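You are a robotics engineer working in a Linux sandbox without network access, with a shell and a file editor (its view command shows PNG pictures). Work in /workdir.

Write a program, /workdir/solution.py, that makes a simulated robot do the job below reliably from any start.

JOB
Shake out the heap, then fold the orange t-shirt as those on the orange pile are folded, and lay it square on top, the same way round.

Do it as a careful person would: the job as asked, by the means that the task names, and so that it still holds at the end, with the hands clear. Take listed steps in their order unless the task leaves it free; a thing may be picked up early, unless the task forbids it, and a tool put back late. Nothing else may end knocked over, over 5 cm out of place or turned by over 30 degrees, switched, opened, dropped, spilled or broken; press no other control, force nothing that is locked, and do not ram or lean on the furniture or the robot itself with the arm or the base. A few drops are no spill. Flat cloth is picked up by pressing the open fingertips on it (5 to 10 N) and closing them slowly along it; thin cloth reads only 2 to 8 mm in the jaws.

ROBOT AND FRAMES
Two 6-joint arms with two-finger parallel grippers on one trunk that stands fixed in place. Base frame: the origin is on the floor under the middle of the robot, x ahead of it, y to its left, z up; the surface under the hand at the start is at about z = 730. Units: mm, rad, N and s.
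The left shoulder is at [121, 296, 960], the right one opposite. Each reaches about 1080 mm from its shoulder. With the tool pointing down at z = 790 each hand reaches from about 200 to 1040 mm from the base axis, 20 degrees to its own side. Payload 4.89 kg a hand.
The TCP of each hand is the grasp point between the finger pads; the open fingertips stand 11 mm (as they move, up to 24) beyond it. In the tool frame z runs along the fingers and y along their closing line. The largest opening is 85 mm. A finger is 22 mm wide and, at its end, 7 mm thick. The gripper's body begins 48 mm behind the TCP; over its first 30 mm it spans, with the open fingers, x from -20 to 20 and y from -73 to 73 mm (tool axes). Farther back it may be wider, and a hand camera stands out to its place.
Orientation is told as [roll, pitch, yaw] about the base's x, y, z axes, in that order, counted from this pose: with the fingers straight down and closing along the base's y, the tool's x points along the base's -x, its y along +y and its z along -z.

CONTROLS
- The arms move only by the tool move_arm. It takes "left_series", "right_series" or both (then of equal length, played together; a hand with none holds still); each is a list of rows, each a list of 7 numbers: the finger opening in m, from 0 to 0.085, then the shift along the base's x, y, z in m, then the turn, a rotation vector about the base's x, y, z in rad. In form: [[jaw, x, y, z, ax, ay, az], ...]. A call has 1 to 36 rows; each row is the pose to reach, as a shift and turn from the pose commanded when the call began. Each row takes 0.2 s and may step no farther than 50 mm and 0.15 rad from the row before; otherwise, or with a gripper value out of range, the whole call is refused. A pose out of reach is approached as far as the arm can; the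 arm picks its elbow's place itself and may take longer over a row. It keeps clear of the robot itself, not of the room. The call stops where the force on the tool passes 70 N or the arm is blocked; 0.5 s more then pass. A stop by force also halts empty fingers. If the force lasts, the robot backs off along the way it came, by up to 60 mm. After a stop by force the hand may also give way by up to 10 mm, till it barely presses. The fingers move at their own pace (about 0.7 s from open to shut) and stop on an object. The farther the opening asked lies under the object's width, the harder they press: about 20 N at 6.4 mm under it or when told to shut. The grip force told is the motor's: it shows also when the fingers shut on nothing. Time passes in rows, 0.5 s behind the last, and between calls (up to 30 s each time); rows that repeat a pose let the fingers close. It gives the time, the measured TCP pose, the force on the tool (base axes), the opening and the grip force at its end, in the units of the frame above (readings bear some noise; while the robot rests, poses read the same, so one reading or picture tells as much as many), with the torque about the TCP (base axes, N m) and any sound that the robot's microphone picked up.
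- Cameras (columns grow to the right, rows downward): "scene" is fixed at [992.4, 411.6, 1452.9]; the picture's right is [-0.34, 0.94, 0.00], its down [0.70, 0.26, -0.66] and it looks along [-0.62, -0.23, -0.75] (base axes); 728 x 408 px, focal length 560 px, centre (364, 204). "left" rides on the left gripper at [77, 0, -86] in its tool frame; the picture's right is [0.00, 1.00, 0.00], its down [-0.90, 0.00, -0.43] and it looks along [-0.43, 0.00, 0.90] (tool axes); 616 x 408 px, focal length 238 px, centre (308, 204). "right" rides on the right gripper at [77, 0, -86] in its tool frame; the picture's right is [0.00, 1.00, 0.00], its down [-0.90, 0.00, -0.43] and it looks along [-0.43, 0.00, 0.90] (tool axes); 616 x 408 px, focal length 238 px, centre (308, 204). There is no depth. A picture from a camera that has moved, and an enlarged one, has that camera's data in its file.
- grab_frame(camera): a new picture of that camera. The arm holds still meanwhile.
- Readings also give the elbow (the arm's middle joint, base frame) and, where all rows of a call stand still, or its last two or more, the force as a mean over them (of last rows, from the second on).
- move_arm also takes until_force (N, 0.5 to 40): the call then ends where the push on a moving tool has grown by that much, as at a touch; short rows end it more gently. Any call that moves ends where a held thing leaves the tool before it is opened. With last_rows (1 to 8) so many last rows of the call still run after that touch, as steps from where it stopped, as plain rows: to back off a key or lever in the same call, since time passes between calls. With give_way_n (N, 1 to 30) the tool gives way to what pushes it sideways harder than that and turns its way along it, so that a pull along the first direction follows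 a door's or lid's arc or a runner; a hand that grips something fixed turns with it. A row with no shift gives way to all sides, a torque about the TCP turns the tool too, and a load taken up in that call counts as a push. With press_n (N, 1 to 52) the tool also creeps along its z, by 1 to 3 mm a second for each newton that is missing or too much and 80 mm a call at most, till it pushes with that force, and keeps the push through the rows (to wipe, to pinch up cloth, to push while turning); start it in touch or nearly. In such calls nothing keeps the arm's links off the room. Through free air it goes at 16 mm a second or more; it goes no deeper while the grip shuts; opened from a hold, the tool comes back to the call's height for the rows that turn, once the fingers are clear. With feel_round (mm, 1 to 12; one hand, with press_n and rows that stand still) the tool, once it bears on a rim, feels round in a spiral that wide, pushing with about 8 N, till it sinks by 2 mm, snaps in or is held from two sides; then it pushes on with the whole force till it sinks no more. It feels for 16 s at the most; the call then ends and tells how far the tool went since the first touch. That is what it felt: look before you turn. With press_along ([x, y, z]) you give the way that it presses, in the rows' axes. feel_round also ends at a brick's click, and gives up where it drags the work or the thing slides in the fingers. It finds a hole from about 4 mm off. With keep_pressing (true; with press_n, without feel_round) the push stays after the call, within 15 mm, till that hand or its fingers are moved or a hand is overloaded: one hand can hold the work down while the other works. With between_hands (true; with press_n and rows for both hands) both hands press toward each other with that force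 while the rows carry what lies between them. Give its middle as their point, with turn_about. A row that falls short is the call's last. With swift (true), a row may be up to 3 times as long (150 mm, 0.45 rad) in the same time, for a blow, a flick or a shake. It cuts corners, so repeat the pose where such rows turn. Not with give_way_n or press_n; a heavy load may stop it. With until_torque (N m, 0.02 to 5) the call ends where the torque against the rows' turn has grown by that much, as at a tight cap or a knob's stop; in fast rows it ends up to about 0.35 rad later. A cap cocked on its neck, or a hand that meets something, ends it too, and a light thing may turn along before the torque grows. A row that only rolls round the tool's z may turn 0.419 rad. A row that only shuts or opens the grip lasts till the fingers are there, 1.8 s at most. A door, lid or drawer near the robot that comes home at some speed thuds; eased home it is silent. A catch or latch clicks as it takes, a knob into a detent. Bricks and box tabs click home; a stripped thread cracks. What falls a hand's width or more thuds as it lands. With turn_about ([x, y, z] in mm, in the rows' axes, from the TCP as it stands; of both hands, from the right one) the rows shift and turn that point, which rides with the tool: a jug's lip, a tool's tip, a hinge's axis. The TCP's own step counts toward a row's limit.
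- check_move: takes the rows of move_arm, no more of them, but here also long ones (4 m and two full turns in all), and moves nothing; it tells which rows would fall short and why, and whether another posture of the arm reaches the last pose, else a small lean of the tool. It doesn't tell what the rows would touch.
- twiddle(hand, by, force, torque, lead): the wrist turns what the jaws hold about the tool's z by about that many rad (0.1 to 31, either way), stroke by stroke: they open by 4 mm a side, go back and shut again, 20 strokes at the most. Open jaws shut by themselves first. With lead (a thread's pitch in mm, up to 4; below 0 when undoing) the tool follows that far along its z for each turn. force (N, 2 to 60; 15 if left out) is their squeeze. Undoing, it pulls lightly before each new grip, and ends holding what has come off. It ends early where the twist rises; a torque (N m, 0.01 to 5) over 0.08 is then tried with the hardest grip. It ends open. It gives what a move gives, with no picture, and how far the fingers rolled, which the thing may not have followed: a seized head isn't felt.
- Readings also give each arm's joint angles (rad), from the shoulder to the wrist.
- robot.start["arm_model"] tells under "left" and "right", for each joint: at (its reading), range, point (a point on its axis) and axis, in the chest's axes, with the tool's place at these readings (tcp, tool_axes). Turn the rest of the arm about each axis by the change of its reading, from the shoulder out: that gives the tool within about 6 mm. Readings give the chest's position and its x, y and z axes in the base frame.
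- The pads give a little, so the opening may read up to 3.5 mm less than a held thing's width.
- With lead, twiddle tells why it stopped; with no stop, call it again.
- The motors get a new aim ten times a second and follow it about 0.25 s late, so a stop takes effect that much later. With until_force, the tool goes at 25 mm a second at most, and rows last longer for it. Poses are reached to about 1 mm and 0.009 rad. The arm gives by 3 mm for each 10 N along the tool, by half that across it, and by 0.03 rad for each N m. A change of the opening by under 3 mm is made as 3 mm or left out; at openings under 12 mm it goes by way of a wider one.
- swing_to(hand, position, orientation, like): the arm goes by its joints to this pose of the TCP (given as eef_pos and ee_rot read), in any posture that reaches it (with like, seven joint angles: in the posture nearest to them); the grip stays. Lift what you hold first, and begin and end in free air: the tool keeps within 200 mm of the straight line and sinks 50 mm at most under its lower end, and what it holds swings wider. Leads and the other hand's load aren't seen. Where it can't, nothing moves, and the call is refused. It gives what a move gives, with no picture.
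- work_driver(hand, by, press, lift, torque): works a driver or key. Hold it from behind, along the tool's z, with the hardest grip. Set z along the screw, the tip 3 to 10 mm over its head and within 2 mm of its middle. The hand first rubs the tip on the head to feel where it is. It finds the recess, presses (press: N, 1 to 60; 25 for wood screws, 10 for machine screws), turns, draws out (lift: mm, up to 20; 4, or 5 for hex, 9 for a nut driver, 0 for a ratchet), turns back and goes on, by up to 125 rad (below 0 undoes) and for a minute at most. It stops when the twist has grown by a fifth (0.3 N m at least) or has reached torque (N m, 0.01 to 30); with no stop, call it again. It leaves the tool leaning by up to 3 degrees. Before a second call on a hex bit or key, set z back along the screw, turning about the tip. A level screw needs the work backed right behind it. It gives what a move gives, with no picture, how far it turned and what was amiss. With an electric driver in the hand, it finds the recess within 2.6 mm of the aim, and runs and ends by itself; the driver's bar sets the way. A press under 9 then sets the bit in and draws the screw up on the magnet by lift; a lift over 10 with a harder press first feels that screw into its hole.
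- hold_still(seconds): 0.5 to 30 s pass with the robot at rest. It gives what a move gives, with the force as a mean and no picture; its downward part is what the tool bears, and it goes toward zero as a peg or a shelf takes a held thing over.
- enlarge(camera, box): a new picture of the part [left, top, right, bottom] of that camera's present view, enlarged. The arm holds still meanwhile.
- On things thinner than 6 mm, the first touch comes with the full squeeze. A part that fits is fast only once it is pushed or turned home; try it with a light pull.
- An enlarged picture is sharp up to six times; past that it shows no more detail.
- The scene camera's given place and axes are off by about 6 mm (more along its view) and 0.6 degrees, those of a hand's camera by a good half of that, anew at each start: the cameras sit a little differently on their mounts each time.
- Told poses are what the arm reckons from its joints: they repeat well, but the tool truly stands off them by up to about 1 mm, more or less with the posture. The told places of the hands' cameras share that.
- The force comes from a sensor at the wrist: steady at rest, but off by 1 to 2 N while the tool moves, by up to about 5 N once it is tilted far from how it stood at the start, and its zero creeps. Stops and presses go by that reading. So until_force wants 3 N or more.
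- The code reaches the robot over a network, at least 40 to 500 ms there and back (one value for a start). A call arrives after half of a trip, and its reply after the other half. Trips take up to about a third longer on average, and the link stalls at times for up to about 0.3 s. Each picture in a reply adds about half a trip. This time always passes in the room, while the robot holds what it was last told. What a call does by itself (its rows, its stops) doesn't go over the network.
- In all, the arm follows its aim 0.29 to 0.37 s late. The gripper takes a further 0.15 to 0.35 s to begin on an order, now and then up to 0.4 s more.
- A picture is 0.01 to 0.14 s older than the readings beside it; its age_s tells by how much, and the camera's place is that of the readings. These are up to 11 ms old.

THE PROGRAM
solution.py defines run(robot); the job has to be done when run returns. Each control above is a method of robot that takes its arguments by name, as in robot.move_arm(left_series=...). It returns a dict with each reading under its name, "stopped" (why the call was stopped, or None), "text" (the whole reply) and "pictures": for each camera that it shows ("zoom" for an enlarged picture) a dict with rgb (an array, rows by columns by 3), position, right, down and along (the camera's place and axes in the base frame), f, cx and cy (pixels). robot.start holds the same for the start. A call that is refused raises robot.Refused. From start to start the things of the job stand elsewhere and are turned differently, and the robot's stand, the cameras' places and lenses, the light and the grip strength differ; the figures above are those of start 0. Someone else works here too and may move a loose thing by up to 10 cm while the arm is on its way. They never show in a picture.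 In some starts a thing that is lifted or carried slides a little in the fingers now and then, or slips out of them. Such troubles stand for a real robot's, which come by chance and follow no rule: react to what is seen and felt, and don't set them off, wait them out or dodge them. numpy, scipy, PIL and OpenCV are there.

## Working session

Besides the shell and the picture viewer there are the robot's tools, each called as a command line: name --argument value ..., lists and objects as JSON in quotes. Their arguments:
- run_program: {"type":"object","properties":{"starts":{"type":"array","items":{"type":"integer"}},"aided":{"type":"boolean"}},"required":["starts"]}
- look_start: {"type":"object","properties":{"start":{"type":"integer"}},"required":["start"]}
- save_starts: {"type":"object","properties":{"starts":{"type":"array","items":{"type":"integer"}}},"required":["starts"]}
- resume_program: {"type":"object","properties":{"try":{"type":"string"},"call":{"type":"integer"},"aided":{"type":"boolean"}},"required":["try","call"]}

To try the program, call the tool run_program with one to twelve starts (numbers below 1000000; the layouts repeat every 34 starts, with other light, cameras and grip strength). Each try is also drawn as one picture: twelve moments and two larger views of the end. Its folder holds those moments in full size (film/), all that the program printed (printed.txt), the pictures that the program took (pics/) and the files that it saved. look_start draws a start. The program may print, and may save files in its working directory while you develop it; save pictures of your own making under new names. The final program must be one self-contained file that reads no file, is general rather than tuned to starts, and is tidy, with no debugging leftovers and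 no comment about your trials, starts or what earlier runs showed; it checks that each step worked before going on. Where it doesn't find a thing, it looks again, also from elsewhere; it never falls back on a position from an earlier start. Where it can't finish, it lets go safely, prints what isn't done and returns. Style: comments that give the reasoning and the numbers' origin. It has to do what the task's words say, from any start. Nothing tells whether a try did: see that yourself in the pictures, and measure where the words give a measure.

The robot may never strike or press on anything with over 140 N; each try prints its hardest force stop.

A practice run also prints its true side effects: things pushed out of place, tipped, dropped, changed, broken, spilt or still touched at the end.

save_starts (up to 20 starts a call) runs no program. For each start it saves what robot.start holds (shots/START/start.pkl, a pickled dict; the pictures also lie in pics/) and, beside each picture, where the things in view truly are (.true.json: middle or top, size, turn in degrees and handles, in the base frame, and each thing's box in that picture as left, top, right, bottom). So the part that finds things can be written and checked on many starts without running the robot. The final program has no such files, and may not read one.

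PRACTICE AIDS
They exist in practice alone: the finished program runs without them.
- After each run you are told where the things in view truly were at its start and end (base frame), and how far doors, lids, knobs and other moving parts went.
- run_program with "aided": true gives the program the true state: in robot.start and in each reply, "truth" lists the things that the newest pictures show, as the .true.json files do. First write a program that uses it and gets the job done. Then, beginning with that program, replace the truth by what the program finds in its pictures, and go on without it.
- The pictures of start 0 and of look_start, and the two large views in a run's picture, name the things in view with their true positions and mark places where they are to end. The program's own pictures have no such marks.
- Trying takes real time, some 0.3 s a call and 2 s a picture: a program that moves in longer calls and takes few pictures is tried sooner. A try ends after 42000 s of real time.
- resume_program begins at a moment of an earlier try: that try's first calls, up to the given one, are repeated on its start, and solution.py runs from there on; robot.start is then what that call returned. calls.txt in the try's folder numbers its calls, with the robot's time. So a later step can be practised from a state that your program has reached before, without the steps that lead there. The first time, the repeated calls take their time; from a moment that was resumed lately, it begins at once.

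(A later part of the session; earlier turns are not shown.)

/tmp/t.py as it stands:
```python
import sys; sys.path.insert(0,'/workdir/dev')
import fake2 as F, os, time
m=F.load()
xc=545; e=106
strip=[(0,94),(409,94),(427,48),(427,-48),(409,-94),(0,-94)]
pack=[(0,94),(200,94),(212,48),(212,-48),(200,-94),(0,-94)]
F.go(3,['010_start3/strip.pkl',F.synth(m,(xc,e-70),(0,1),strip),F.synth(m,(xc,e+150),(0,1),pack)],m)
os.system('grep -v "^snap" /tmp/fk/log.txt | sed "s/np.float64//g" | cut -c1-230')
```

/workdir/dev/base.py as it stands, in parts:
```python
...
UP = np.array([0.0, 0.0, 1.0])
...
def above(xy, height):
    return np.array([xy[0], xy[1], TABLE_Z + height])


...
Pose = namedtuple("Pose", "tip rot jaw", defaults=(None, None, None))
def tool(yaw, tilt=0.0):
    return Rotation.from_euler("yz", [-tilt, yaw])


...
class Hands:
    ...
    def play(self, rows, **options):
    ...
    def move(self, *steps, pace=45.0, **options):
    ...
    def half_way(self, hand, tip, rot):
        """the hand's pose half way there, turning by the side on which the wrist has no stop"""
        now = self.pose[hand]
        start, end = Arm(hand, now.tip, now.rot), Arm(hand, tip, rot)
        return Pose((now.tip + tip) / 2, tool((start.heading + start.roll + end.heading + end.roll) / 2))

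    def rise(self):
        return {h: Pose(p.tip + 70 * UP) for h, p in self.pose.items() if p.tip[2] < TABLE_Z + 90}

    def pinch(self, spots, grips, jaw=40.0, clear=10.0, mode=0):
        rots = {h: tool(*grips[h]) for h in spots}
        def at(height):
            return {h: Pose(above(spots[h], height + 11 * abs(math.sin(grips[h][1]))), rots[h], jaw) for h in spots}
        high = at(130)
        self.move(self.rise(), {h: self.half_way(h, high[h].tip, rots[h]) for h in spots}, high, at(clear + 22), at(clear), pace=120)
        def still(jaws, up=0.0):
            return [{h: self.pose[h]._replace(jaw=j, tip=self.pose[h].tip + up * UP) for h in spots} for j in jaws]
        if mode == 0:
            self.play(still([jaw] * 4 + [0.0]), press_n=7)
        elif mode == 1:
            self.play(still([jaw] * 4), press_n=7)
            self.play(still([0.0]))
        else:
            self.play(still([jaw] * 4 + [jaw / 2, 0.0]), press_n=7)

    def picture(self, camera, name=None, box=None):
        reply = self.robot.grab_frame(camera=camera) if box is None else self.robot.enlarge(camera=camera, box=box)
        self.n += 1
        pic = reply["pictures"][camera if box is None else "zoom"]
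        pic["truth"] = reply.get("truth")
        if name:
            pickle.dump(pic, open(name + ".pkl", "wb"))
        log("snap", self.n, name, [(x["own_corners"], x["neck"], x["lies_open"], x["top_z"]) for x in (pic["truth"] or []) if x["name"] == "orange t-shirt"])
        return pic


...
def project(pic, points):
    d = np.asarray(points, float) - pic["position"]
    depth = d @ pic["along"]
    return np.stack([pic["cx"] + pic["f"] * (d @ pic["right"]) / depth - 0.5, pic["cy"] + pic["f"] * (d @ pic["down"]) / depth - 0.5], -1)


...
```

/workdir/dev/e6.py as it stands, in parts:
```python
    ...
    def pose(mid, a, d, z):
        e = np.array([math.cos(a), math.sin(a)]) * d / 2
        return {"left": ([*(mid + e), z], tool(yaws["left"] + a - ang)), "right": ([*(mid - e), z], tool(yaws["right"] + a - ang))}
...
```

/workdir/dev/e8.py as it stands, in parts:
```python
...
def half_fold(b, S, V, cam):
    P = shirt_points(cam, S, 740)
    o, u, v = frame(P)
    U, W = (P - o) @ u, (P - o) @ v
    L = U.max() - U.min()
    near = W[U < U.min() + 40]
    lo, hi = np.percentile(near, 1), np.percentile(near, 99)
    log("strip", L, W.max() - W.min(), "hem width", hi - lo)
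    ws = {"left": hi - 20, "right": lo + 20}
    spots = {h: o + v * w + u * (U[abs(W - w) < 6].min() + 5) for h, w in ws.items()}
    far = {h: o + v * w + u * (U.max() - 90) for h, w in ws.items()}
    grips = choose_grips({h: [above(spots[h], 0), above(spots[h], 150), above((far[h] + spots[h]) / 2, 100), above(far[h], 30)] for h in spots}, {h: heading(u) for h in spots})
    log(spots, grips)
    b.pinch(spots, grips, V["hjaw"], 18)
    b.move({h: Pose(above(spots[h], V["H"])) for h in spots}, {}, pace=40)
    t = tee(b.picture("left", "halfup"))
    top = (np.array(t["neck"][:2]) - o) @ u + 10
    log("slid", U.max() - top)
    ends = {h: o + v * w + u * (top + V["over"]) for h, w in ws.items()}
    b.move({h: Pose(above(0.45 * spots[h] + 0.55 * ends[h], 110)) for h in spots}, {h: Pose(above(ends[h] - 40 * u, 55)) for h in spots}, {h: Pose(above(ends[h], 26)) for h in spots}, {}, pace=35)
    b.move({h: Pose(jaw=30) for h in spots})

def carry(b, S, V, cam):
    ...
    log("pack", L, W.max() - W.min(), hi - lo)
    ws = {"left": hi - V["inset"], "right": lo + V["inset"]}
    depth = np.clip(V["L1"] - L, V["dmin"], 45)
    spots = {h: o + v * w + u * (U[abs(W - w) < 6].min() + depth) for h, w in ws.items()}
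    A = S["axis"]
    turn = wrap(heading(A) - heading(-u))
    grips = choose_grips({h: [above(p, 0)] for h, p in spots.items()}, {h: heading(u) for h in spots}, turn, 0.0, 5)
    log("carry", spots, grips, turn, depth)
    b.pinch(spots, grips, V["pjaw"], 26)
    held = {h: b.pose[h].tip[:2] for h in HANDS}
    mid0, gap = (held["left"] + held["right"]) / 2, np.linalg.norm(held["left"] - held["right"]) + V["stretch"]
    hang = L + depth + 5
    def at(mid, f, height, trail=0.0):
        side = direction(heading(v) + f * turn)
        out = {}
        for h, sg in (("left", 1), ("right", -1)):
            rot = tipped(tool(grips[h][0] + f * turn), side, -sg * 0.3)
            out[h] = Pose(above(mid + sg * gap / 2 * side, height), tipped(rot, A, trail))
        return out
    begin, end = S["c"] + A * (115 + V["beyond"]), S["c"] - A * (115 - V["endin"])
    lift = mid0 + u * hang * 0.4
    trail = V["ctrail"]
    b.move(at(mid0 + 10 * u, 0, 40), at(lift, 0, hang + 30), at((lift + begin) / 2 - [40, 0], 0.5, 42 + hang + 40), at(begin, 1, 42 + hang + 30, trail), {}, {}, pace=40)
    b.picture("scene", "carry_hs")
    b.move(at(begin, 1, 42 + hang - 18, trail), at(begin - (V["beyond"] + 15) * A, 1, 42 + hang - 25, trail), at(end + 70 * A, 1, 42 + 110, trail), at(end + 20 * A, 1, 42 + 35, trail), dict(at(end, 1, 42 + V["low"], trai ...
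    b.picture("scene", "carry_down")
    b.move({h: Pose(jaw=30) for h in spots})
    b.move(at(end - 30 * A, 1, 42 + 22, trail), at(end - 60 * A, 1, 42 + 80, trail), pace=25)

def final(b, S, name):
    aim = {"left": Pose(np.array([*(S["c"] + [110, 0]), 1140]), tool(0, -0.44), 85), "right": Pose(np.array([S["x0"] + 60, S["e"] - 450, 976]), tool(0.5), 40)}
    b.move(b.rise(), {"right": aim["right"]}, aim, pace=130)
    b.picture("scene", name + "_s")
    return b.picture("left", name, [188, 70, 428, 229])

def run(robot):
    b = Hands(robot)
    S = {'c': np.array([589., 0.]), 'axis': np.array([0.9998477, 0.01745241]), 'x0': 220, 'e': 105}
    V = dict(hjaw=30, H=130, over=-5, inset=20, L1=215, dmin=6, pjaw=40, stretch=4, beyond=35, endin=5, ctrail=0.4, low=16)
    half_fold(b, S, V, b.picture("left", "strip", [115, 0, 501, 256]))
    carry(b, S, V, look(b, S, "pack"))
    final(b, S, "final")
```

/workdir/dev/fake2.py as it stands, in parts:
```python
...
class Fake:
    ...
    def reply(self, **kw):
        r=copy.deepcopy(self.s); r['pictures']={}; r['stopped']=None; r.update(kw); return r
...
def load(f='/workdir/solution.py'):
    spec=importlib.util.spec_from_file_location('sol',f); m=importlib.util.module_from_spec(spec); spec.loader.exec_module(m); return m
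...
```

```bash
cd /workdir; cat > dev/sheet.py <<'E'
import pickle,cv2,numpy as np,sys,os
run=sys.argv[1]; cols=int(sys.argv[2]); ims=[]
for n in sys.argv[3:]:
    f=f"runs/{run}/{n}.pkl" if '/' not in n else f"runs/{n}.pkl"
    if not os.path.exists(f): continue
    im=cv2.resize(pickle.load(open(f,"rb"))["rgb"],(616,408))
    cv2.putText(im,n,(5,20),0,0.7,(255,255,0),2); ims.append(im)
while len(ims)%cols: ims.append(np.zeros_like(ims[0]))
cv2.imwrite("view/a.png",np.vstack([np.hstack(ims[i:i+cols]) for i in range(0,len(ims),cols)])[...,::-1])
E
R=$(ls runs | grep ^012); cut -c1-230 runs/$R/log.txt; python3 dev/sheet.py $R 3 halfup pack carry_hs carry_down final_s final
```

```text
snap 1 strip [([[568.0, 129.0, 740.0], [497.0, 135.0, 743.0], [573.0, 451.0, 762.0], [488.0, 466.0, 746.0]], [553.0, 550.0, 732.0], 0.5, 766.0)]
strip 434.367153776737 182.54910500003996 hem width 178.1059710812208
{'left': array([615.91945857, 130.85174215]), 'right': array([477.87053414, 134.85298074])} {'left': (np.float64(-0.025311082474276603), np.float64(-1.1102230246251565e-16)), 'right': (np.float64(0.37468891752572286), np.float64(0
call 2 t=114.7 dt=3.4 real 9  l [615.8, 131.3, 747.7] o=30.0 F=[-0.1, 0.4, 0.7] r [477.9, 134.8, 753.6] o=30.4 F=[0.0, 0.0, 0.7]
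call 3 t=118.4 dt=3.7 real 66  l [616.6, 131.3, 735.4] o=2.1 F=[-0.8, 0.7, 6.1] r [486.3, 138.1, 738.7] o=0.0 F=[-1.1, -0.8, 6.2]
call 4 t=120.1 dt=1.7 real 39  l [615.4, 131.0, 857.7] o=2.1 F=[-0.2, 0.0, -0.2] r [478.3, 134.8, 857.4] o=0.0 F=[0.3, 0.1, -0.3]
snap 5 halfup [([[591.0, 117.0, 825.0], [530.0, 108.0, 746.0], [582.0, 422.0, 761.0], [497.0, 437.0, 746.0]], [561.0, 522.0, 732.0], 0.45, 862.0)]
slid 29.17732214122796
call 6 t=124.2 dt=4.1 real 79  l [625.1, 525.8, 753.5] o=2.1 F=[-0.8, -0.6, 0.5] r [488.1, 528.6, 753.7] o=0.0 F=[0.2, -0.1, 0.7]
call 7 t=125.7 dt=1.5 real 39  l [625.1, 525.8, 753.4] o=29.6 F=[-0.8, -0.6, 0.5] r [488.2, 528.6, 753.5] o=30.0 F=[0.3, -0.4, 0.6]
call 8 t=128.0 dt=2.3 real 23  l [549.5, 527.7, 1205.4] o=85.1 F=[-1.1, -0.3, 0.7] r [350.2, -194.3, 973.2] o=39.5 F=[-0.3, -0.2, -0.3]
snap 9 pack [([[608.0, 505.0, 766.0], [651.0, 363.0, 764.0], [598.0, 462.0, 749.0], [494.0, 443.0, 744.0]], [545.0, 537.0, 732.0], 0.27, 782.0)]
pack 241.1407890837463 181.89655787995773 167.24003778150157
carry {'left': array([648.30470297, 324.59367923]), 'right': array([521.48789001, 313.22253385])} {'left': (np.float64(0.1260881025014795), np.float64(-0.20000000000000007)), 'right': (np.float64(0.1260881025014795), np.float64(0.
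call 10 t=130.8 dt=2.8 real 17  l [647.5, 325.0, 755.7] o=40.1 F=[-0.3, 0.2, 0.9] r [521.1, 313.0, 755.6] o=40.1 F=[0.0, 0.2, 0.5]
call 11 t=135.5 dt=4.7 real 121  l [643.6, 324.0, 735.8] o=2.1 F=[0.7, -0.8, 6.4] r [524.2, 314.1, 743.7] o=2.5 F=[-1.5, -0.5, 6.8]
call 12 t=141.3 dt=5.8 real 123  l [737.0, 64.8, 1052.4] o=1.5 F=[-1.0, 0.3, 0.0] r [740.9, -60.0, 1050.7] o=2.1 F=[-0.3, -0.1, -0.5]
snap 13 carry_hs [([[682.0, -8.0, 793.0], [730.0, 62.0, 1026.0], [702.0, -97.0, 843.0], [745.0, -9.0, 731.0]], [741.0, -94.0, 798.0], 0.12, 1061.0)]
call 14 t=145.8 dt=4.5 real 99  l [477.4, 60.4, 786.5] o=1.5 F=[-0.8, -0.2, 0.1] r [481.6, -64.2, 786.6] o=2.1 F=[1.6, -0.4, 3.0]
snap 15 carry_down [([[709.0, -2.0, 745.0], [501.0, 53.0, 773.0], [650.0, -99.0, 733.0], [732.0, -15.0, 731.0]], [709.0, -126.0, 738.0], 0.36, 811.0)]
call 16 t=147.4 dt=1.6 real 43  l [477.4, 60.4, 786.6] o=30.4 F=[-0.8, -0.3, 0.5] r [481.1, -64.5, 785.2] o=30.0 F=[-0.2, 0.1, 0.3]
call 17 t=149.1 dt=1.7 real 22  l [417.2, 59.3, 850.5] o=30.4 F=[-1.1, 0.0, -0.2] r [420.3, -65.5, 849.2] o=30.0 F=[-0.2, -0.2, -0.1]
call 18 t=152.2 dt=3.1 real 6  l [698.4, 0.0, 1138.4] o=85.1 F=[-1.0, -0.1, -0.1] r [280.8, -346.0, 972.9] o=40.1 F=[-0.6, -0.2, -0.7]
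snap 19 final_s [([[709.0, -2.0, 745.0], [503.0, 52.0, 773.0], [651.0, -99.0, 732.0], [732.0, -15.0, 731.0]], [710.0, -128.0, 737.0], 0.37, 811.0)]
snap 20 final [([[709.0, -2.0, 745.0], [503.0, 52.0, 773.0], [651.0, -99.0, 732.0], [732.0, -15.0, 731.0]], [710.0, -128.0, 737.0], 0.37, 811.0)]
```

View /workdir/view/a.png

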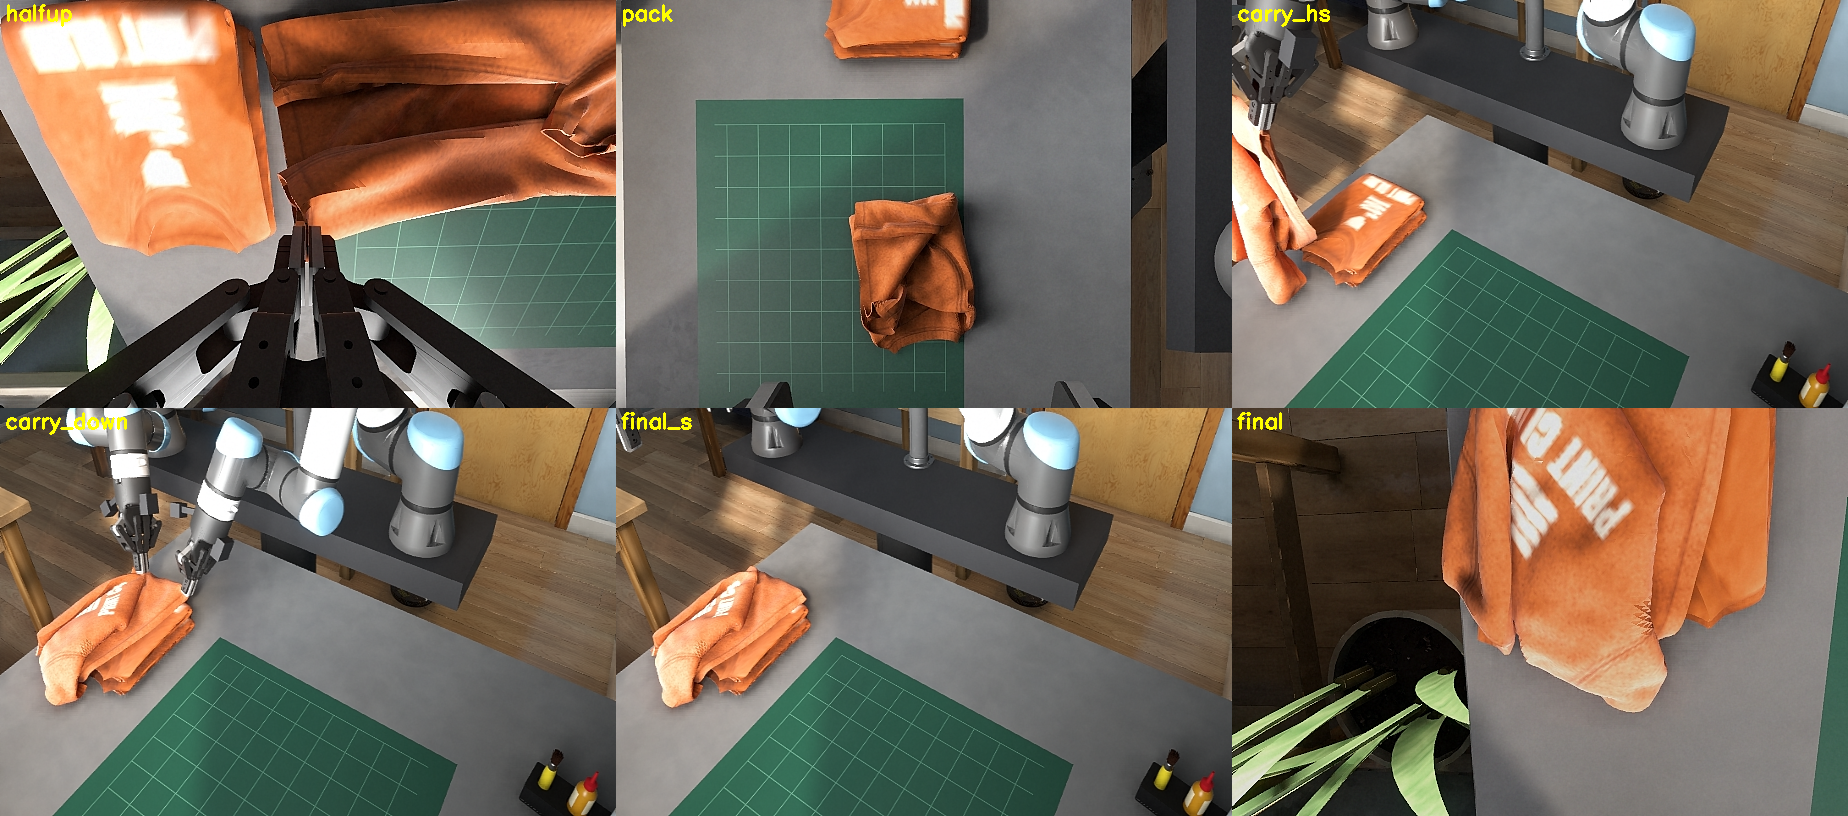

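```bash
cd /workdir; python3 - <<'E'
s=open('dev/base.py').read()
a=s.index('    def pinch(self'); b=s.index('    def picture(self')
s=s[:a]+'''    def holds(self, hand):
        return self.reply[hand + "_opening"] > 0.7

    def pinch(self, spots, grips, jaw=40.0, clear=10.0, inward=None):
        rots = {h: tool(*grips[h]) for h in spots}
        def at(hands, height, jaw, shift=0.0):
            return {h: Pose(above(spots[h] + shift, 4 + 11 * abs(math.sin(grips[h][1]))) + (height - 4) / math.cos(grips[h][1]) * rots[h].apply(UP), rots[h], jaw) for h in hands}
        high = at(spots, 110, jaw)
        self.move(self.rise(), {h: self.half_way(h, high[h].tip, rots[h]) for h in spots}, high, at(spots, clear + 22, jaw), at(spots, clear, jaw), pace=120)
        empty = list(spots)
        for attempt in range(3):
            if attempt:
                jaw += 6
                self.move(at(empty, clear + 8, 0), at(empty, clear + 8, jaw, 0.0 if inward is None else 5 * attempt * inward), {}, {})
            self.play([{h: self.pose[h]._replace(jaw=j) for h in empty} for j in [jaw] * 4 + [0.0]], press_n=7)
            empty = [h for h in empty if not self.holds(h)]
            if not empty:
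                return True
        return False

'''+s[b:]
open('dev/base.py','w').write(s)
s=open('dev/e8.py').read()
s=s.replace('ws = {"left": hi - 20, "right": lo + 20}','ws = {"left": hi - 15, "right": lo + 15}').replace('(U[abs(W - w) < 6].min() + 5) for h, w in ws.items()}\n    far','(U[abs(W - w) < 6].min() + 12) for h, w in ws.items()}\n    far')
s=s.replace('''{h: [above(spots[h], 0), above(spots[h], 150), above((far[h] + spots[h]) / 2, 100), above(far[h], 30)] for h in spots}''','''{h: [above(spots[h], 0), above(spots[h], 110)] for h in spots}''')
s=s.replace('b.pinch(spots, grips, V["hjaw"], 18)','b.pinch(spots, grips, V["hjaw"], 18, u)').replace('b.pinch(spots, grips, V["pjaw"], 26)','b.pinch(spots, grips, V["pjaw"], 26, u)')
s=s.replace('''b.move({h: Pose(above(spots[h], V["H"])) for h in spots}, {}, pace=40)''','''b.move({h: Pose(above(spots[h] - 10 * u, V["H"])) for h in spots}, {}, pace=40)''')
s=s.replace('''    b.move({h: Pose(above(0.45 * spots[h] + 0.55 * ends[h], 110)) for h in spots}, {h: Pose(above(ends[h] - 40 * u, 55)) for h in spots}, {h: Pose(above(ends[h], 26)) for h in spots}, {}, pace=35)''',
'''    rot = {"left": tool(grips["left"][0], -0.1), "right": tool(grips["right"][0], 0.45)}
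    b.move({h: Pose(above(0.45 * spots[h] + 0.55 * ends[h], 110), rot[h]) for h in spots}, {h: Pose(above(ends[h] - 40 * u, 55)) for h in spots}, {h: Pose(above(ends[h], 26)) for h in spots}, {}, pace=35)''')
s=s.replace('hjaw=30, H=130, over=-5, inset=20, L1=215, dmin=6, pjaw=40','hjaw=40, H=90, over=-25, inset=17, L1=222, dmin=10, pjaw=44')
s=s.replace('tool(0, -0.44), 85), "right": Pose(np.array([S["x0"] + 60','tool(0, -0.44), 85), "right": Pose(np.array([S["x0"] + 60').replace('[188, 70, 428, 229]','[158, 20, 458, 219]')
open('dev/e8.py','w').write(s)
E
cat dev/base.py dev/e8.py > solution.py; python3 /tmp/t.py
```

```text
strip 434.74494821104827 182.7348485182648 hem width 178.33553591470556
{'left': array([621.22366086, 139.85362913]), 'right': array([472.88408144, 141.86347204])} {'left': ((-0.028977456346988895), (-0.10000000000000009)), 'right': ((-0.028977456346988895), (0.19999999999999984))}
call 2 t=2.6 dt=2.6 real 0  l [622.6, 139.8, 749.1] o=40.0 F=[0.0, 0.0, 0.0] r [470.1, 142.0, 750.2] o=40.0 F=[0.0, 0.0, 0.0]
call 3 t=4.4 dt=1.8 real 0  l [622.6, 139.8, 741.1] o=4.0 F=[0.0, 0.0, 0.0] r [470.1, 142.0, 742.2] o=4.0 F=[0.0, 0.0, 0.0]
call 4 t=5.8 dt=1.4 real 0  l [620.9, 129.9, 820.0] o=4.0 F=[0.0, 0.0, 0.0] r [472.6, 131.9, 820.0] o=4.0 F=[0.0, 0.0, 0.0]
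slid 95.7816632933477
call 6 t=9.2 dt=3.4 real 0  l [629.8, 438.6, 756.0] o=4.0 F=[0.0, 0.0, 0.0] r [481.6, 442.8, 756.0] o=4.0 F=[0.0, 0.0, 0.0]
call 7 t=10.2 dt=1.0 real 0  l [629.8, 438.6, 756.0] o=30.0 F=[0.0, 0.0, 0.0] r [481.6, 442.8, 756.0] o=30.0 F=[0.0, 0.0, 0.0]
call 8 t=12.4 dt=2.2 real 0  l [549.9, 528.1, 1208.0] o=85.0 F=[0.0, 0.0, 0.0] r [350.0, -195.0, 976.0] o=40.0 F=[0.0, 0.0, 0.0]
pack 208.0 186.0 185.69999999999982
carry {'left': array([620.7, 274. ]), 'right': array([469., 274.])} {'left': ((0.0), (-0.10000000000000009)), 'right': ((0.0), (0.19999999999999984))} 1.5882496227924818 14.0
call 10 t=15.0 dt=2.6 real 0  l [622.8, 274.1, 757.1] o=44.0 F=[0.0, 0.0, 0.0] r [464.6, 274.0, 758.2] o=44.0 F=[0.0, 0.0, 0.0]
call 11 t=16.8 dt=1.8 real 0  l [622.8, 274.1, 749.1] o=4.0 F=[0.0, 0.0, 0.0] r [464.6, 274.0, 750.2] o=4.0 F=[0.0, 0.0, 0.0]
call 12 t=22.6 dt=5.8 real 0  l [737.6, 83.8, 1029.0] o=4.0 F=[0.0, 0.0, 0.0] r [740.4, -78.5, 1029.0] o=4.0 F=[0.0, 0.0, 0.0]
call 14 t=26.8 dt=4.2 real 0  l [477.6, 79.3, 788.0] o=4.0 F=[0.0, 0.0, 0.0] r [480.4, -83.0, 788.0] o=4.0 F=[0.0, 0.0, 0.0]
call 16 t=27.8 dt=1.0 real 0  l [477.6, 79.3, 788.0] o=30.0 F=[0.0, 0.0, 0.0] r [480.4, -83.0, 788.0] o=30.0 F=[0.0, 0.0, 0.0]
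call 17 t=29.6 dt=1.8 real 0  l [417.6, 78.3, 852.0] o=30.0 F=[0.0, 0.0, 0.0] r [420.4, -84.0, 852.0] o=30.0 F=[0.0, 0.0, 0.0]
call 18 t=32.6 dt=3.0 real 0  l [698.9, 0.1, 1140.0] o=85.0 F=[0.0, 0.0, 0.0] r [280.0, -344.9, 976.0] o=40.0 F=[0.0, 0.0, 0.0]
  call 12 1 rows; ('HIT', 7, -12, [4, 7], [629.0, 365.0, 1000.0], [458.0, 365.0, 1000.0]) 
clock 33
```

```bash
cd /workdir; sed -i 's/lift = mid0 + u \* hang \* 0.4/lift = mid0 + u * hang * 0.2/; s/at(lift, 0, hang + 30)/at(lift, 0.05, hang + 30)/' dev/e8.py; cat dev/base.py dev/e8.py > solution.py; python3 /tmp/t.py | tail -3
```

```text
call 17 t=29.2 dt=1.8 real 0  l [417.6, 78.3, 852.0] o=30.0 F=[0.0, 0.0, 0.0] r [420.4, -84.0, 852.0] o=30.0 F=[0.0, 0.0, 0.0]
call 18 t=32.2 dt=3.0 real 0  l [698.9, 0.1, 1140.0] o=85.0 F=[0.0, 0.0, 0.0] r [280.0, -344.9, 976.0] o=40.0 F=[0.0, 0.0, 0.0]
clock 32
```

resume_program --try "010_start3" --call 46 --aided true

```text
start 3: the program ran to its end; ended at 151 s after 20 calls; force stops 0; side effects: none; picture: runs/013_start3/film.png
truly, at the start (base frame, mm): orange t-shirt middle [660.0, 418.0, 764.0], its own corners (two of the hem, then the upper outer ends) [[590.0, 410.0, 732.0], [647.0, 421.0, 731.0], [694.0, 321.0, 731.0], [608.0, 494.0, 731.0]], the middle of its top edge [750.0, 395.0, 732.0], 20% lying open; folded orange t-shirt middle [589.0, 0.0, 761.0], turned -89.0 degrees; round brush middle [467.0, 785.0, 781.0], turned -102.0 degrees; folded orange t-shirt middle [599.0, 4.0, 740.0], turned -92.0 degrees; rod oil bottle middle [477.0, 834.0, 786.0], turned -102.0 degrees; sheet cleaner bottle middle [489.0, 887.0, 789.0], turned -102.0 degrees; caddy middle [483.0, 862.0, 746.0], turned -102.0 degrees; glue stick middle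 [499.0, 938.0, 778.0], turned -102.0 degrees; tray middle [690.0, 890.0, 745.0], turned -90.0 degrees; towel middle [720.0, 895.0, 753.0], its own corners [[709.0, 906.0, 735.0], [659.0, 794.0, 739.0], [746.0, 815.0, 735.0], [771.0, 1014.0, 735.0]], 27% lying open
truly, at the end (base frame, mm): orange t-shirt middle [574.0, -5.0, 784.0], its own corners (two of the hem, then the upper outer ends) [[633.0, 43.0, 775.0], [624.0, -102.0, 773.0], [631.0, 23.0, 774.0], [658.0, -35.0, 782.0]], the middle of its top edge [705.0, -7.0, 772.0], 33% lying open; folded orange t-shirt middle [589.0, 0.0, 761.0], turned -89.0 degrees; folded orange t-shirt middle [599.0, 4.0, 740.0], turned -92.0 degrees
```

```bash
cd /workdir; R=$(ls runs | grep ^013); cut -c1-230 runs/$R/log.txt; python3 dev/sheet.py $R 3 halfup pack carry_hs carry_down final_s final
```

```text
snap 1 strip [([[568.0, 129.0, 740.0], [497.0, 135.0, 743.0], [573.0, 451.0, 762.0], [488.0, 466.0, 746.0]], [553.0, 550.0, 732.0], 0.5, 766.0)]
strip 432.84239049370075 182.60362388835318 hem width 176.9523445188338
{'left': array([620.99810541, 137.86396817]), 'right': array([474.09927188, 141.83294937])} {'left': (np.float64(-0.02816159694704279), np.float64(-0.10000000000000009)), 'right': (np.float64(-0.02816159694704279), np.float64(0.19
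call 2 t=114.2 dt=2.9 real 8  l [622.0, 138.5, 748.9] o=40.1 F=[-0.1, 0.2, 0.2] r [471.1, 141.8, 750.6] o=40.5 F=[0.2, 0.1, 0.1]
call 3 t=117.9 dt=3.7 real 73  l [621.3, 138.3, 736.1] o=2.1 F=[0.6, -0.3, 5.3] r [474.5, 141.8, 735.0] o=1.5 F=[0.1, -0.9, 6.5]
call 4 t=119.5 dt=1.6 real 50  l [620.0, 127.8, 818.2] o=2.1 F=[-0.3, 0.1, -0.2] r [473.7, 131.5, 817.4] o=1.5 F=[-0.1, 0.2, -0.4]
snap 5 halfup [([[570.0, 113.0, 811.0], [499.0, 128.0, 816.0], [584.0, 419.0, 762.0], [497.0, 436.0, 745.0]], [564.0, 519.0, 732.0], 0.48, 824.0)]
slid 30.27979828588792
call 6 t=123.5 dt=4.0 real 123  l [630.0, 502.3, 754.3] o=2.1 F=[-0.3, -0.3, 0.7] r [484.9, 505.6, 753.4] o=1.5 F=[-0.2, -0.7, 1.2]
call 7 t=125.1 dt=1.6 real 33  l [630.0, 502.3, 754.3] o=30.0 F=[0.2, 0.1, 0.7] r [484.9, 505.6, 753.3] o=29.6 F=[-0.1, -0.1, 1.0]
call 8 t=127.4 dt=2.3 real 34  l [549.5, 527.7, 1205.5] o=85.1 F=[-0.4, -0.2, 0.4] r [349.9, -194.4, 972.8] o=40.1 F=[-0.1, 0.0, -0.1]
snap 9 pack [([[576.0, 526.0, 741.0], [510.0, 511.0, 750.0], [604.0, 469.0, 747.0], [498.0, 462.0, 741.0]], [558.0, 547.0, 732.0], 0.27, 770.0)]
pack 225.3197819428146 189.54635831853153 176.422262602935
carry {'left': array([646.07990449, 349.44783544]), 'right': array([504.30269074, 335.878732  ])} {'left': (np.float64(0.1016888530949327), np.float64(-0.20000000000000007)), 'right': (np.float64(0.1016888530949327), np.float64(0.
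call 10 t=130.1 dt=2.7 real 14  l [650.9, 349.8, 756.4] o=44.5 F=[-0.2, 0.1, 0.9] r [499.9, 335.1, 755.4] o=44.1 F=[-0.4, -0.5, 0.6]
call 11 t=134.3 dt=4.2 real 114  l [647.8, 349.5, 742.7] o=4.4 F=[-0.3, -0.7, 6.2] r [504.1, 335.9, 741.2] o=4.8 F=[0.2, 1.0, 6.5]
call 12 t=139.9 dt=5.6 real 128  l [736.7, 76.4, 1040.5] o=3.6 F=[-1.3, -0.1, -0.7] r [740.3, -72.5, 1039.4] o=4.0 F=[-0.2, 0.4, -0.2]
snap 13 carry_hs [([[724.0, 43.0, 860.0], [721.0, -76.0, 863.0], [734.0, 32.0, 879.0], [758.0, -32.0, 864.0]], [764.0, -6.0, 811.0], 0.1, 1055.0)]
call 14 t=144.2 dt=4.3 real 92  l [476.4, 72.4, 786.0] o=3.6 F=[-0.6, -0.6, 0.8] r [480.6, -77.0, 786.0] o=4.0 F=[1.1, -0.1, 3.3]
snap 15 carry_down [([[632.0, 43.0, 775.0], [623.0, -102.0, 774.0], [630.0, 24.0, 774.0], [656.0, -35.0, 784.0]], [704.0, -6.0, 772.0], 0.33, 808.0)]
call 16 t=145.8 dt=1.6 real 38  l [476.6, 72.5, 786.1] o=29.6 F=[-1.0, 0.0, 0.3] r [480.4, -76.7, 785.0] o=30.0 F=[-0.2, -0.2, 0.6]
call 17 t=147.6 dt=1.8 real 20  l [416.4, 71.6, 849.7] o=29.6 F=[-1.0, -0.2, -0.2] r [419.3, -78.3, 848.6] o=30.0 F=[-0.4, -0.2, 0.4]
call 18 t=150.6 dt=3.0 real 5  l [697.9, 0.1, 1138.5] o=85.1 F=[-0.3, 0.1, 0.5] r [279.7, -345.8, 972.8] o=40.1 F=[-0.8, 0.0, -0.4]
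snap 19 final_s [([[633.0, 43.0, 775.0], [624.0, -102.0, 773.0], [631.0, 23.0, 774.0], [658.0, -35.0, 782.0]], [705.0, -7.0, 772.0], 0.33, 808.0)]
snap 20 final [([[633.0, 43.0, 775.0], [624.0, -102.0, 773.0], [631.0, 23.0, 774.0], [658.0, -35.0, 782.0]], [705.0, -7.0, 772.0], 0.33, 808.0)]
```

View /workdir/view/a.png

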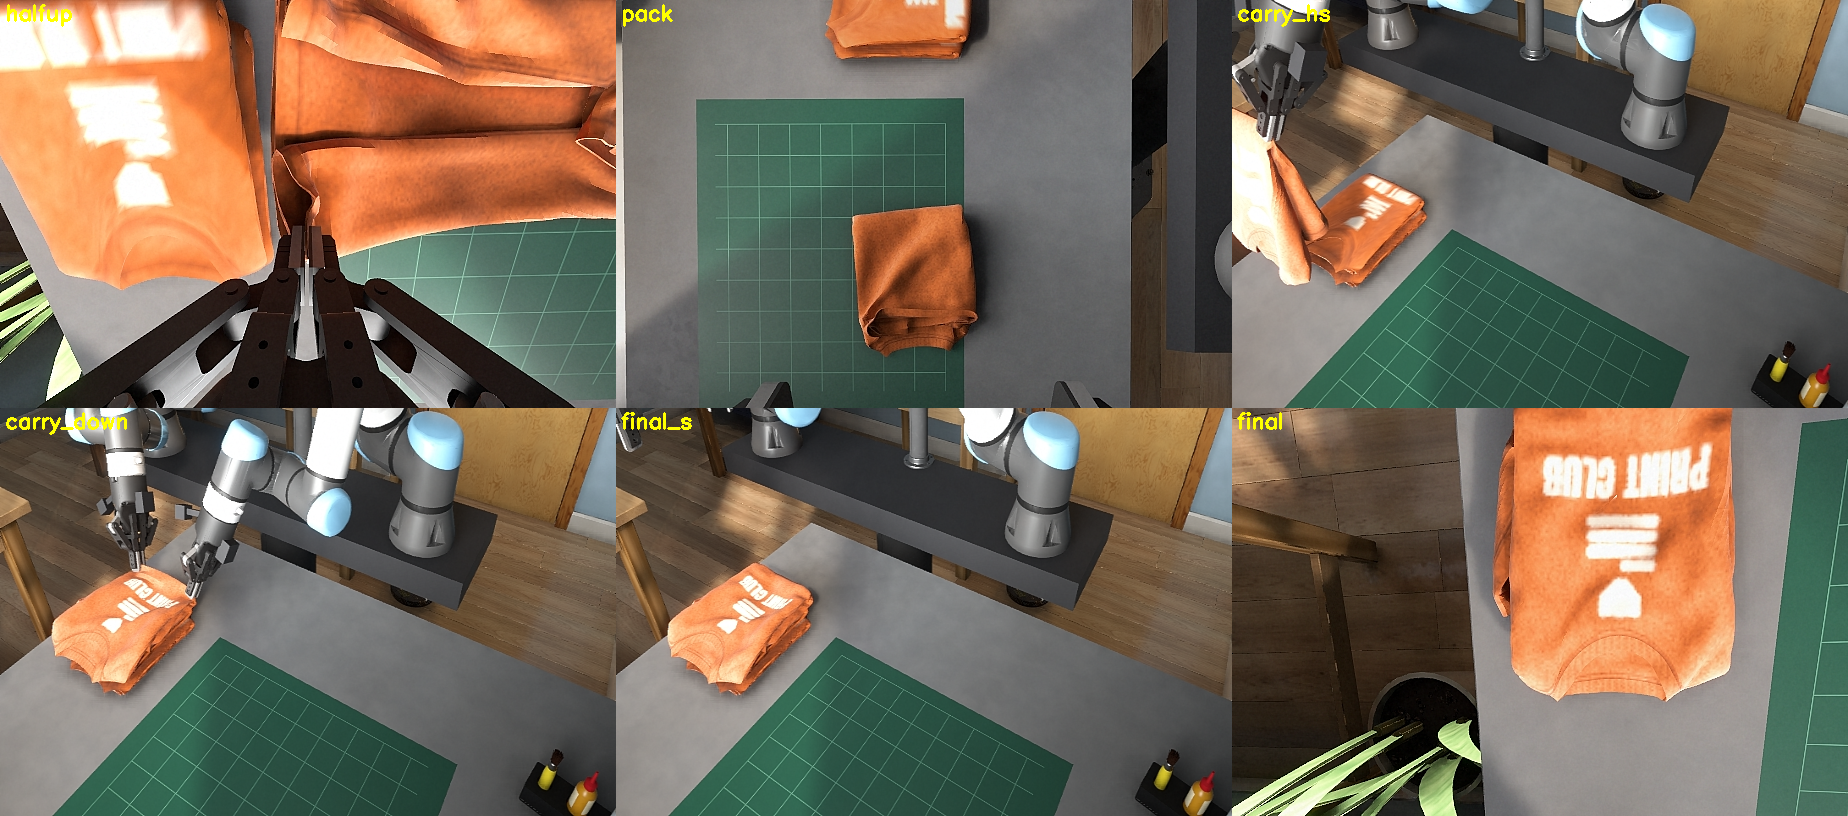

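```bash
cd /workdir; python3 - <<'E'
import pickle,cv2,numpy as np,sys
sys.path.insert(0,'dev'); import fake2 as F
m=F.load()
p=pickle.load(open('runs/013_start3/final.pkl','rb')); s=pickle.load(open('runs/013_start3/final_s.pkl','rb'))
print(p['position'],p['f'],p['cx'],p['cy'],p['along'])
def draw(p,sc):
    im=cv2.resize(p['rgb'],None,fx=sc,fy=sc,interpolation=cv2.INTER_CUBIC)
    c=np.array([589,0.]); A=np.array([0.9998,0.0175]); B=np.array([-A[1],A[0]])
    for z,col in ((772,(0,255,0)),(795,(0,0,255))):
        Q=np.array([[*(c+a*A*114.5+b*B*94.5),z] for a,b in ((1,1),(1,-1),(-1,-1),(-1,1))])
        cv2.polylines(im,[((m.project(p,Q)+0.5)*sc).astype(np.int32)],True,col,1)
    return im
a=draw(p,1.5); b=draw(s,3.5)[380:1100,100:850]
print(a.shape,b.shape)
o=np.zeros((720,a.shape[1]+750,3),np.uint8); o[:a.shape[0],:a.shape[1]]=a; o[:,a.shape[1]:]=b
cv2.imwrite('view/a.png',o[...,::-1])
E
cat dev/e6.py
```

```text
[ 635.3   27.5 1254. ] 488.2 308.0 377.2 [ 0.3222 -0.2061 -0.924 ]
(612, 924, 3) (720, 750, 3)
from scipy import ndimage as ndi

def shirt_mask(cam, S, z=738):
    m = topview(cam, z, orange(cam["rgb"]).astype(np.uint8) * 255) > 127
    x, y = np.meshgrid(np.arange(X0, X1, RES), np.arange(Y0, Y1, RES), indexing="ij")
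    m &= (x > S["x0"] + 5) & (x < S["x0"] + 790) & (y > S["yc"] - 480) & (y < S["yc"] + 340)
    a = math.radians(S["yaw"])
    k = (cam["position"][2] - z) / (cam["position"][2] - 772)
    for c, s in ((np.array(S["c"][:2]), 1.0), (cam["position"][:2] + k * (np.array(S["c"][:2]) - cam["position"][:2]), k)):
        u = (x - c[0]) * math.cos(a) + (y - c[1]) * math.sin(a)
        v = -(x - c[0]) * math.sin(a) + (y - c[1]) * math.cos(a)
        m &= ~((abs(u) < 112 * s) & (abs(v) < 135 * s))
    m = ndi.binary_opening(m, iterations=1)
    lab, n = ndi.label(m)
    return ndi.binary_fill_holes(lab == 1 + np.argmax(ndi.sum(m, lab, range(1, n + 1))))

def tee(cam):
    return [t for t in cam["truth"] if t["name"] == "orange t-shirt"][0]

def outward(P, tip, r=45):
    return unit(tip - P[np.linalg.norm(P - tip, axis=1) < r].mean(0))

def setup(robot):
    T = robot.start["truth"]
    top = max([t for t in T if t["name"].startswith("folded")], key=lambda t: t["centre"][2])
    heap = [t for t in T if t["name"] == "orange t-shirt"][0]
    x0 = 220 + 50 * round((heap["centre"][0] - 655) / 50)
    S = dict(c=top["centre"], yaw=top["yaw"], x0=x0, yc=heap["centre"][1])
    a = math.radians(top["yaw"] + 90)
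    S["edge"] = top["centre"][1] + 8 + 95 * math.cos(a) + 115 * abs(math.sin(a))
    S["xn"] = max(x0 + 70, 345)
    return S

def look(b, S, name, zoom=True, y=400):
    x0, e = S["x0"], S["edge"]
    ways = []
    up = {h: (b.pos[h] + [0, 0, 70],) for h in HANDS if b.pos[h][2] < 850}
    if up:
        ways.append(up)
    ways.append({"left": ([x0 + 330, e + y + 33, 1230], rpy(0, 0.44, math.pi / 2), 85), "right": ([x0 + 130, e - 300, 1000], tool(0.5), 40)})
    fly(b, *ways, step=130, turn=0.4)
    cam = b.snap("left", name)
    if zoom:
        z = b.r.enlarge(camera="left", box=[115, 0, 501, 256])["pictures"]["zoom"]
        b.n += 1
        z["truth"] = cam["truth"]
        pickle.dump(z, open(name + "z.pkl", "wb"))
    return cam

def shake(hands, at, n=2):
    ways = [{"n": 1}]
    for k in range(n):
        ways += [{h: (at[h] - [0, 0, 130],) for h in hands}, {h: (at[h],) for h in hands}]
    return [dict(w, step=140) for w in ways] + [{"n": 1}]

def single(b, S, P, tip):
    x0, e = S["x0"], S["edge"]
    out = outward(P, tip)
    yl, tl = grasp_rot("left", tip, out)
    pinch(b, {"left": (tip - 10 * out, tool(yl, tl))})
    p, c = b.pos["left"], P.mean(0)
    hi = np.array([max(x0 + 90, 330), e + 20, 1370])
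    end = np.array([hi[0] + 390, e + 400, 768])
    along = math.atan2(*(end - hi)[[1, 0]])
    yl2 = yl + wrap(along - math.atan2(out[1], out[0]))
    if abs(yl2) > 2.4:
        yl2 -= math.copysign(math.pi, yl2)
    fly(b, {"left": (p + [0, 0, 60],), "step": 35}, {"left": ([(c[0] + hi[0]) / 2, e + 200, 1150], tool((yl + yl2) / 2))}, {"left": (hi, tool(yl2)), "right": ([x0 + 60, e - 420, 950],)}, *shake(["left"], {"left": hi}), {"n": 1},
        {"left": (hi - [0, 0, 90],)}, {"left": (end,), "step": 70}, {"left": (None, None, 36)}, step=90)

def spread(b, S, pts, outs, hang, yc, tag, away=False, known=None, x_end=None, extra=40):
    spec, yaws = {}, {}
    order = np.argsort([q[1] - 0.3 * q[0] for q in pts])
    for h, i in zip(("right", "left"), order):
        g = grasp_rot(h, pts[i], outs[i], 0.0)
        if g is None:
            log("out of reach", h, pts[i])
            return False
        yaws[h] = g[0]
        spec[h] = (pts[i] - 11 * outs[i], tool(*g))
    pinch(b, spec)
    pl, pr = b.pos["left"][:2], b.pos["right"][:2]
    d0 = np.linalg.norm(pl - pr)
    ang = math.atan2(*(pl - pr)[::-1])
    mid0 = (pl + pr) / 2
    d = d0 - 15
    top = TABLE_Z + hang + 65
    sg = 1 if away else -1
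    end = np.array([x_end, yc])
    start = end - [sg * (hang + extra), 0]
    mid1 = np.array([np.clip(start[0], 420, 700), yc])
    def pose(mid, a, d, z):
        e = np.array([math.cos(a), math.sin(a)]) * d / 2
        return {"left": ([*(mid + e), z], tool(yaws["left"] + a - ang)), "right": ([*(mid - e), z], tool(yaws["right"] + a - ang))}
    ways = [{h: (b.pos[h] + [0, 0, 40],) for h in HANDS}, pose(mid0, ang, d, 900)]
    for f in (0.25, 0.5, 0.75, 1):
        ways.append(pose(mid0 + f * (mid1 - mid0), ang + f * (math.pi / 2 - ang), d, 900 + (top - 900) * min(1, 1.5 * f)))
    fly(b, *ways, {"n": 1}, step=90)
    b.go({"right": (b.pos["right"] - [0, 140, 0],)}, step=10, until_force=3.5)
    d = np.linalg.norm(b.pos["left"] - b.pos["right"])
    log("taut at", d, "from", d0)
    d -= 14
    P = pose(mid1, math.pi / 2, d, top)
    at = {h: np.array(P[h][0]) for h in HANDS}
    fly(b, P, *shake(HANDS, at), pose(start, math.pi / 2, d, top), {"n": 2}, step=90)
    b.snap("scene", tag + "_hs")
    fly(b, pose(start + [sg * 10, 0], math.pi / 2, d, TABLE_Z + hang + 20), pose(end - [sg * 40, 0], math.pi / 2, d, TABLE_Z + 50), dict(pose(end, math.pi / 2, d, TABLE_Z + 36), step=30), {h: (None, None, 36) for h in HANDS}, step=60)
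    return True

def exposed(P, m, q):
    """the silhouette's tip at q, if there is one"""
    near = P[np.linalg.norm(P - q, axis=1) < 40]
    return len(near) * RES ** 2 < 0.42 * math.pi * 40 ** 2 and len(near) > 20

def white(cam, m):
    t = topview(cam, 738).astype(int)
    return int(((t.min(2) > 0.72 * t.max(2)) & ndi.binary_erosion(m, iterations=4)).sum() * RES ** 2)

def fold(b, p, q, k, land, name, start=12, rot=None):
    d = unit(q - p)
    r = np.linalg.norm(q - p) / 2
    yaw, tilt = grasp_rot("left", p, d, 1.0)
    pinch(b, {"left": (p, tool(yaw, tilt))}, start=start)
    ways = []
    n = max(6, int(r / 14))
    for t in np.linspace(0, math.pi, n + 1)[1:]:
        ways.append({"left": ([*((p + q) / 2 - d * r * math.cos(t)), TABLE_Z + 26 + land * t / math.pi + k * r * math.sin(t)],)})
    b.go(*ways, {"n": 1}, step=49)
    log(name, "held", b.last["left_opening"])
    b.go({"left": (None, None, 30)})

def run(robot):
    b = Bot(robot)
    S = setup(robot)
    V = VARIANTS[tuple(S["c"][:2])]
    x0, e, xn = S["x0"], S["edge"], S["xn"]
    log(S, V)
    did = None
    for k in range(9):
        cam = look(b, S, "lay%d" % k)
        t = tee(cam)
        m = shirt_mask(cam, S)
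        P = xy(np.argwhere(m))
        C = np.array(t["own_corners"])[:, :2]
        neck = np.array(t["neck"][:2])
        ex = [exposed(P, m, q) for q in C]
        H = P[cv2.convexHull(P.astype(np.float32), returnPoints=False)[:, 0]]
        D = np.linalg.norm(H[:, None] - H[None], axis=2)
        i, j = np.unravel_index(D.argmax(), D.shape)
        w = white(cam, m)
        log("state", k, did, "open", t["lies_open"], "exposed", ex, "diam", D.max(), "white", w, "area", len(P) * RES ** 2)
        if did == "hem" and t["lies_open"] > 0.8 and w < 600:
            break
        if b.last["clock"] > 135:
            return
        if ex[0] and ex[1] and np.linalg.norm(C[0] - C[1]) > 270:
            u = unit([C[0][1] - C[1][1], C[1][0] - C[0][0]])
            far = (u * np.sign(u @ (C[:2].mean(0) - P.mean(0))))[0] > 0
            down = (w < 600) if did == "hem" else (w > 600)
            away = far == down
            if spread(b, S, C[:2], [outward(P, q) for q in C[:2]], 440, e + 255, "hem%d" % k, away, x_end=xn + 425 if away else xn, extra=30 if away else 45):
                did = "hem"
                continue
        if did == "ends" and ex[2] and ex[3] and np.linalg.norm(C[2] - C[3]) > 380:
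            if spread(b, S, C[2:], [outward(P, q) for q in C[2:]], 330, e + 195, "slv%d" % k, x_end=xn):
                did = "sleeves"
                continue
        if did == "single" and D.max() > 440:
            if spread(b, S, [H[i], H[j]], [outward(P, H[i]), outward(P, H[j])], 330, e + 195, "end%d" % k, x_end=xn):
                did = "ends"
                continue
        ref = np.array([x0 + 490, e + 400]) if did == "single" else P.mean(0)
        ok = P[np.linalg.norm(P - BASE["left"][:2], axis=1) > 290]
        single(b, S, P, ok[np.argmax(np.linalg.norm(ok - ref, axis=1))])
        did = "single"
    else:
        return
    hem = C[:2].mean(0)
    u = unit(neck - hem)
    v = np.array([-u[1], u[0]])
    U, W = (P - hem) @ u, (P - hem) @ v
    L = U[abs(W) < 90].max()
    log("flat: length", L, "hem", np.linalg.norm(C[0] - C[1]), "axis", u, "sleeves", (C[2:] - hem) @ u, (C[2:] - hem) @ v)
    half = 88
    for side in (1, -1):
        sl = (side * W > 185)
        tip = C[2:][np.argmax(side * (C[2:] - hem) @ v)]
        ps = P[sl].mean(0) if sl.sum() > 50 else tip
        ps = (ps + tip) / 2 if V["grip"] == "tip" else ps + side * v * 8
        hc = C[:2][np.argmax(side * (C[:2] - hem) @ v)]
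        ph = hc + 18 * u - 10 * side * v
        for name, p in (("sleeve", ps), ("hem", ph))[::V["order"]]:
            q = p - 2 * v * ((p - hem) @ v - side * half)
            if b.pos["left"][2] < 850:
                fly(b, {"left": (b.pos["left"] + [0, 0, 70],)})
            fold(b, p, q, V["k"], 14, name)
        look(b, S, "side%d" % (side > 0))
    cam = look(b, S, "strip", False)
    P = xy(np.argwhere(shirt_mask(cam, S)))
    t = tee(cam)
    U, W = (P - hem) @ u, (P - hem) @ v
    mid = (np.percentile(W, 2) + np.percentile(W, 98)) / 2
    sel = abs(W - mid) < 12
    pc, ph = hem + v * mid + u * (U[sel].max() - 12), hem + v * mid + u * (U[sel].min() + 12)
    if V["half"] == "collar":
        fold(b, pc, ph, 0.5, 24, "half", 20)
        a = -u
    else:
        fold(b, ph, pc, 0.5, 24, "half", 20)
        a = u
    cam = look(b, S, "pack")
    P = xy(np.argwhere(shirt_mask(cam, S, 748)))
    c = P.mean(0)
    U, W = (P - c) @ a, (P - c) @ v
    sel = abs(W) < 12
    Lp = U.max() - U.min()
    log("pack", Lp, W.max() - W.min(), t["top_z"])
    sg = 1 if V["carry"] == "collar" else -1
    reach = (sg * U[sel]).max() - 16
    p = c + sg * a * reach
    A = np.array([math.cos(math.radians(S["yaw"] + 90)), math.sin(math.radians(S["yaw"] + 90))])
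    flip = -1 if V["half"] == "hem" else 1
    turn = wrap(math.atan2(A[1], A[0]) - math.atan2(*(flip * a)[::-1]))
    yaw = wrap(math.atan2(a[1], a[0]) - math.pi / 2, math.pi)
    yaw = min((yaw - math.pi, yaw, yaw + math.pi), key=lambda y: max(abs(y), abs(y + turn)))
    pinch(b, {"left": (p, tool(yaw))}, start=35, jaw=V["jaw"])
    hang = reach + Lp / 2
    pc = np.array(S["c"][:2])
    A = A * sg
    begin = pc - A * (Lp / 2 + 25)
    b.go({"left": ([*(p - sg * a * 25), 840],)}, {"left": ([*(p - sg * a * hang * 0.7), 796 + hang + 30],)}, {"left": ([*begin, 796 + hang + 30], tool(yaw + turn / 2)), "step": 40}, {"left": (None, tool(yaw + turn))}, {"n": 2})
    log("carry held", b.last["left_opening"])
    b.snap("scene", "carry_hs")
    b.go({"left": ([*begin, 796 + hang - 5],)}, {"left": ([*(pc + A * (reach - 25)), 796 + 30],)}, {"left": ([*(pc + A * reach), 796 + 12],), "step": 20}, {"n": 1}, step=35)
    b.go({"left": (None, None, 40)})
    b.go({"left": (b.pos["left"] + [0, 0, 80],)})
    fly(b, {"left": ([pc[0] + 60, pc[1] + 30, 1050], rpy(0, 0.44, 0), 85)})
    b.snap("left", "final")

VARIANTS = {
    (588, -11): dict(grip="mid", order=1, k=0.7, half="collar", carry="collar", jaw=40),
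    (589, 0): dict(grip="tip", order=1, k=0.5, half="collar", carry="fold", jaw=50),
    (579, -14): dict(grip="mid", order=-1, k=0.7, half="hem", carry="collar", jaw=50),
    (583, 38): dict(grip="tip", order=-1, k=0.7, half="collar", carry="collar", jaw=55),
    (633, 20): dict(grip="mid", order=1, k=0.9, half="hem", carry="collar", jaw=40),
    (662, -84): dict(grip="mid", order=1, k=0.5, half="collar", carry="collar", jaw=50),
}
```

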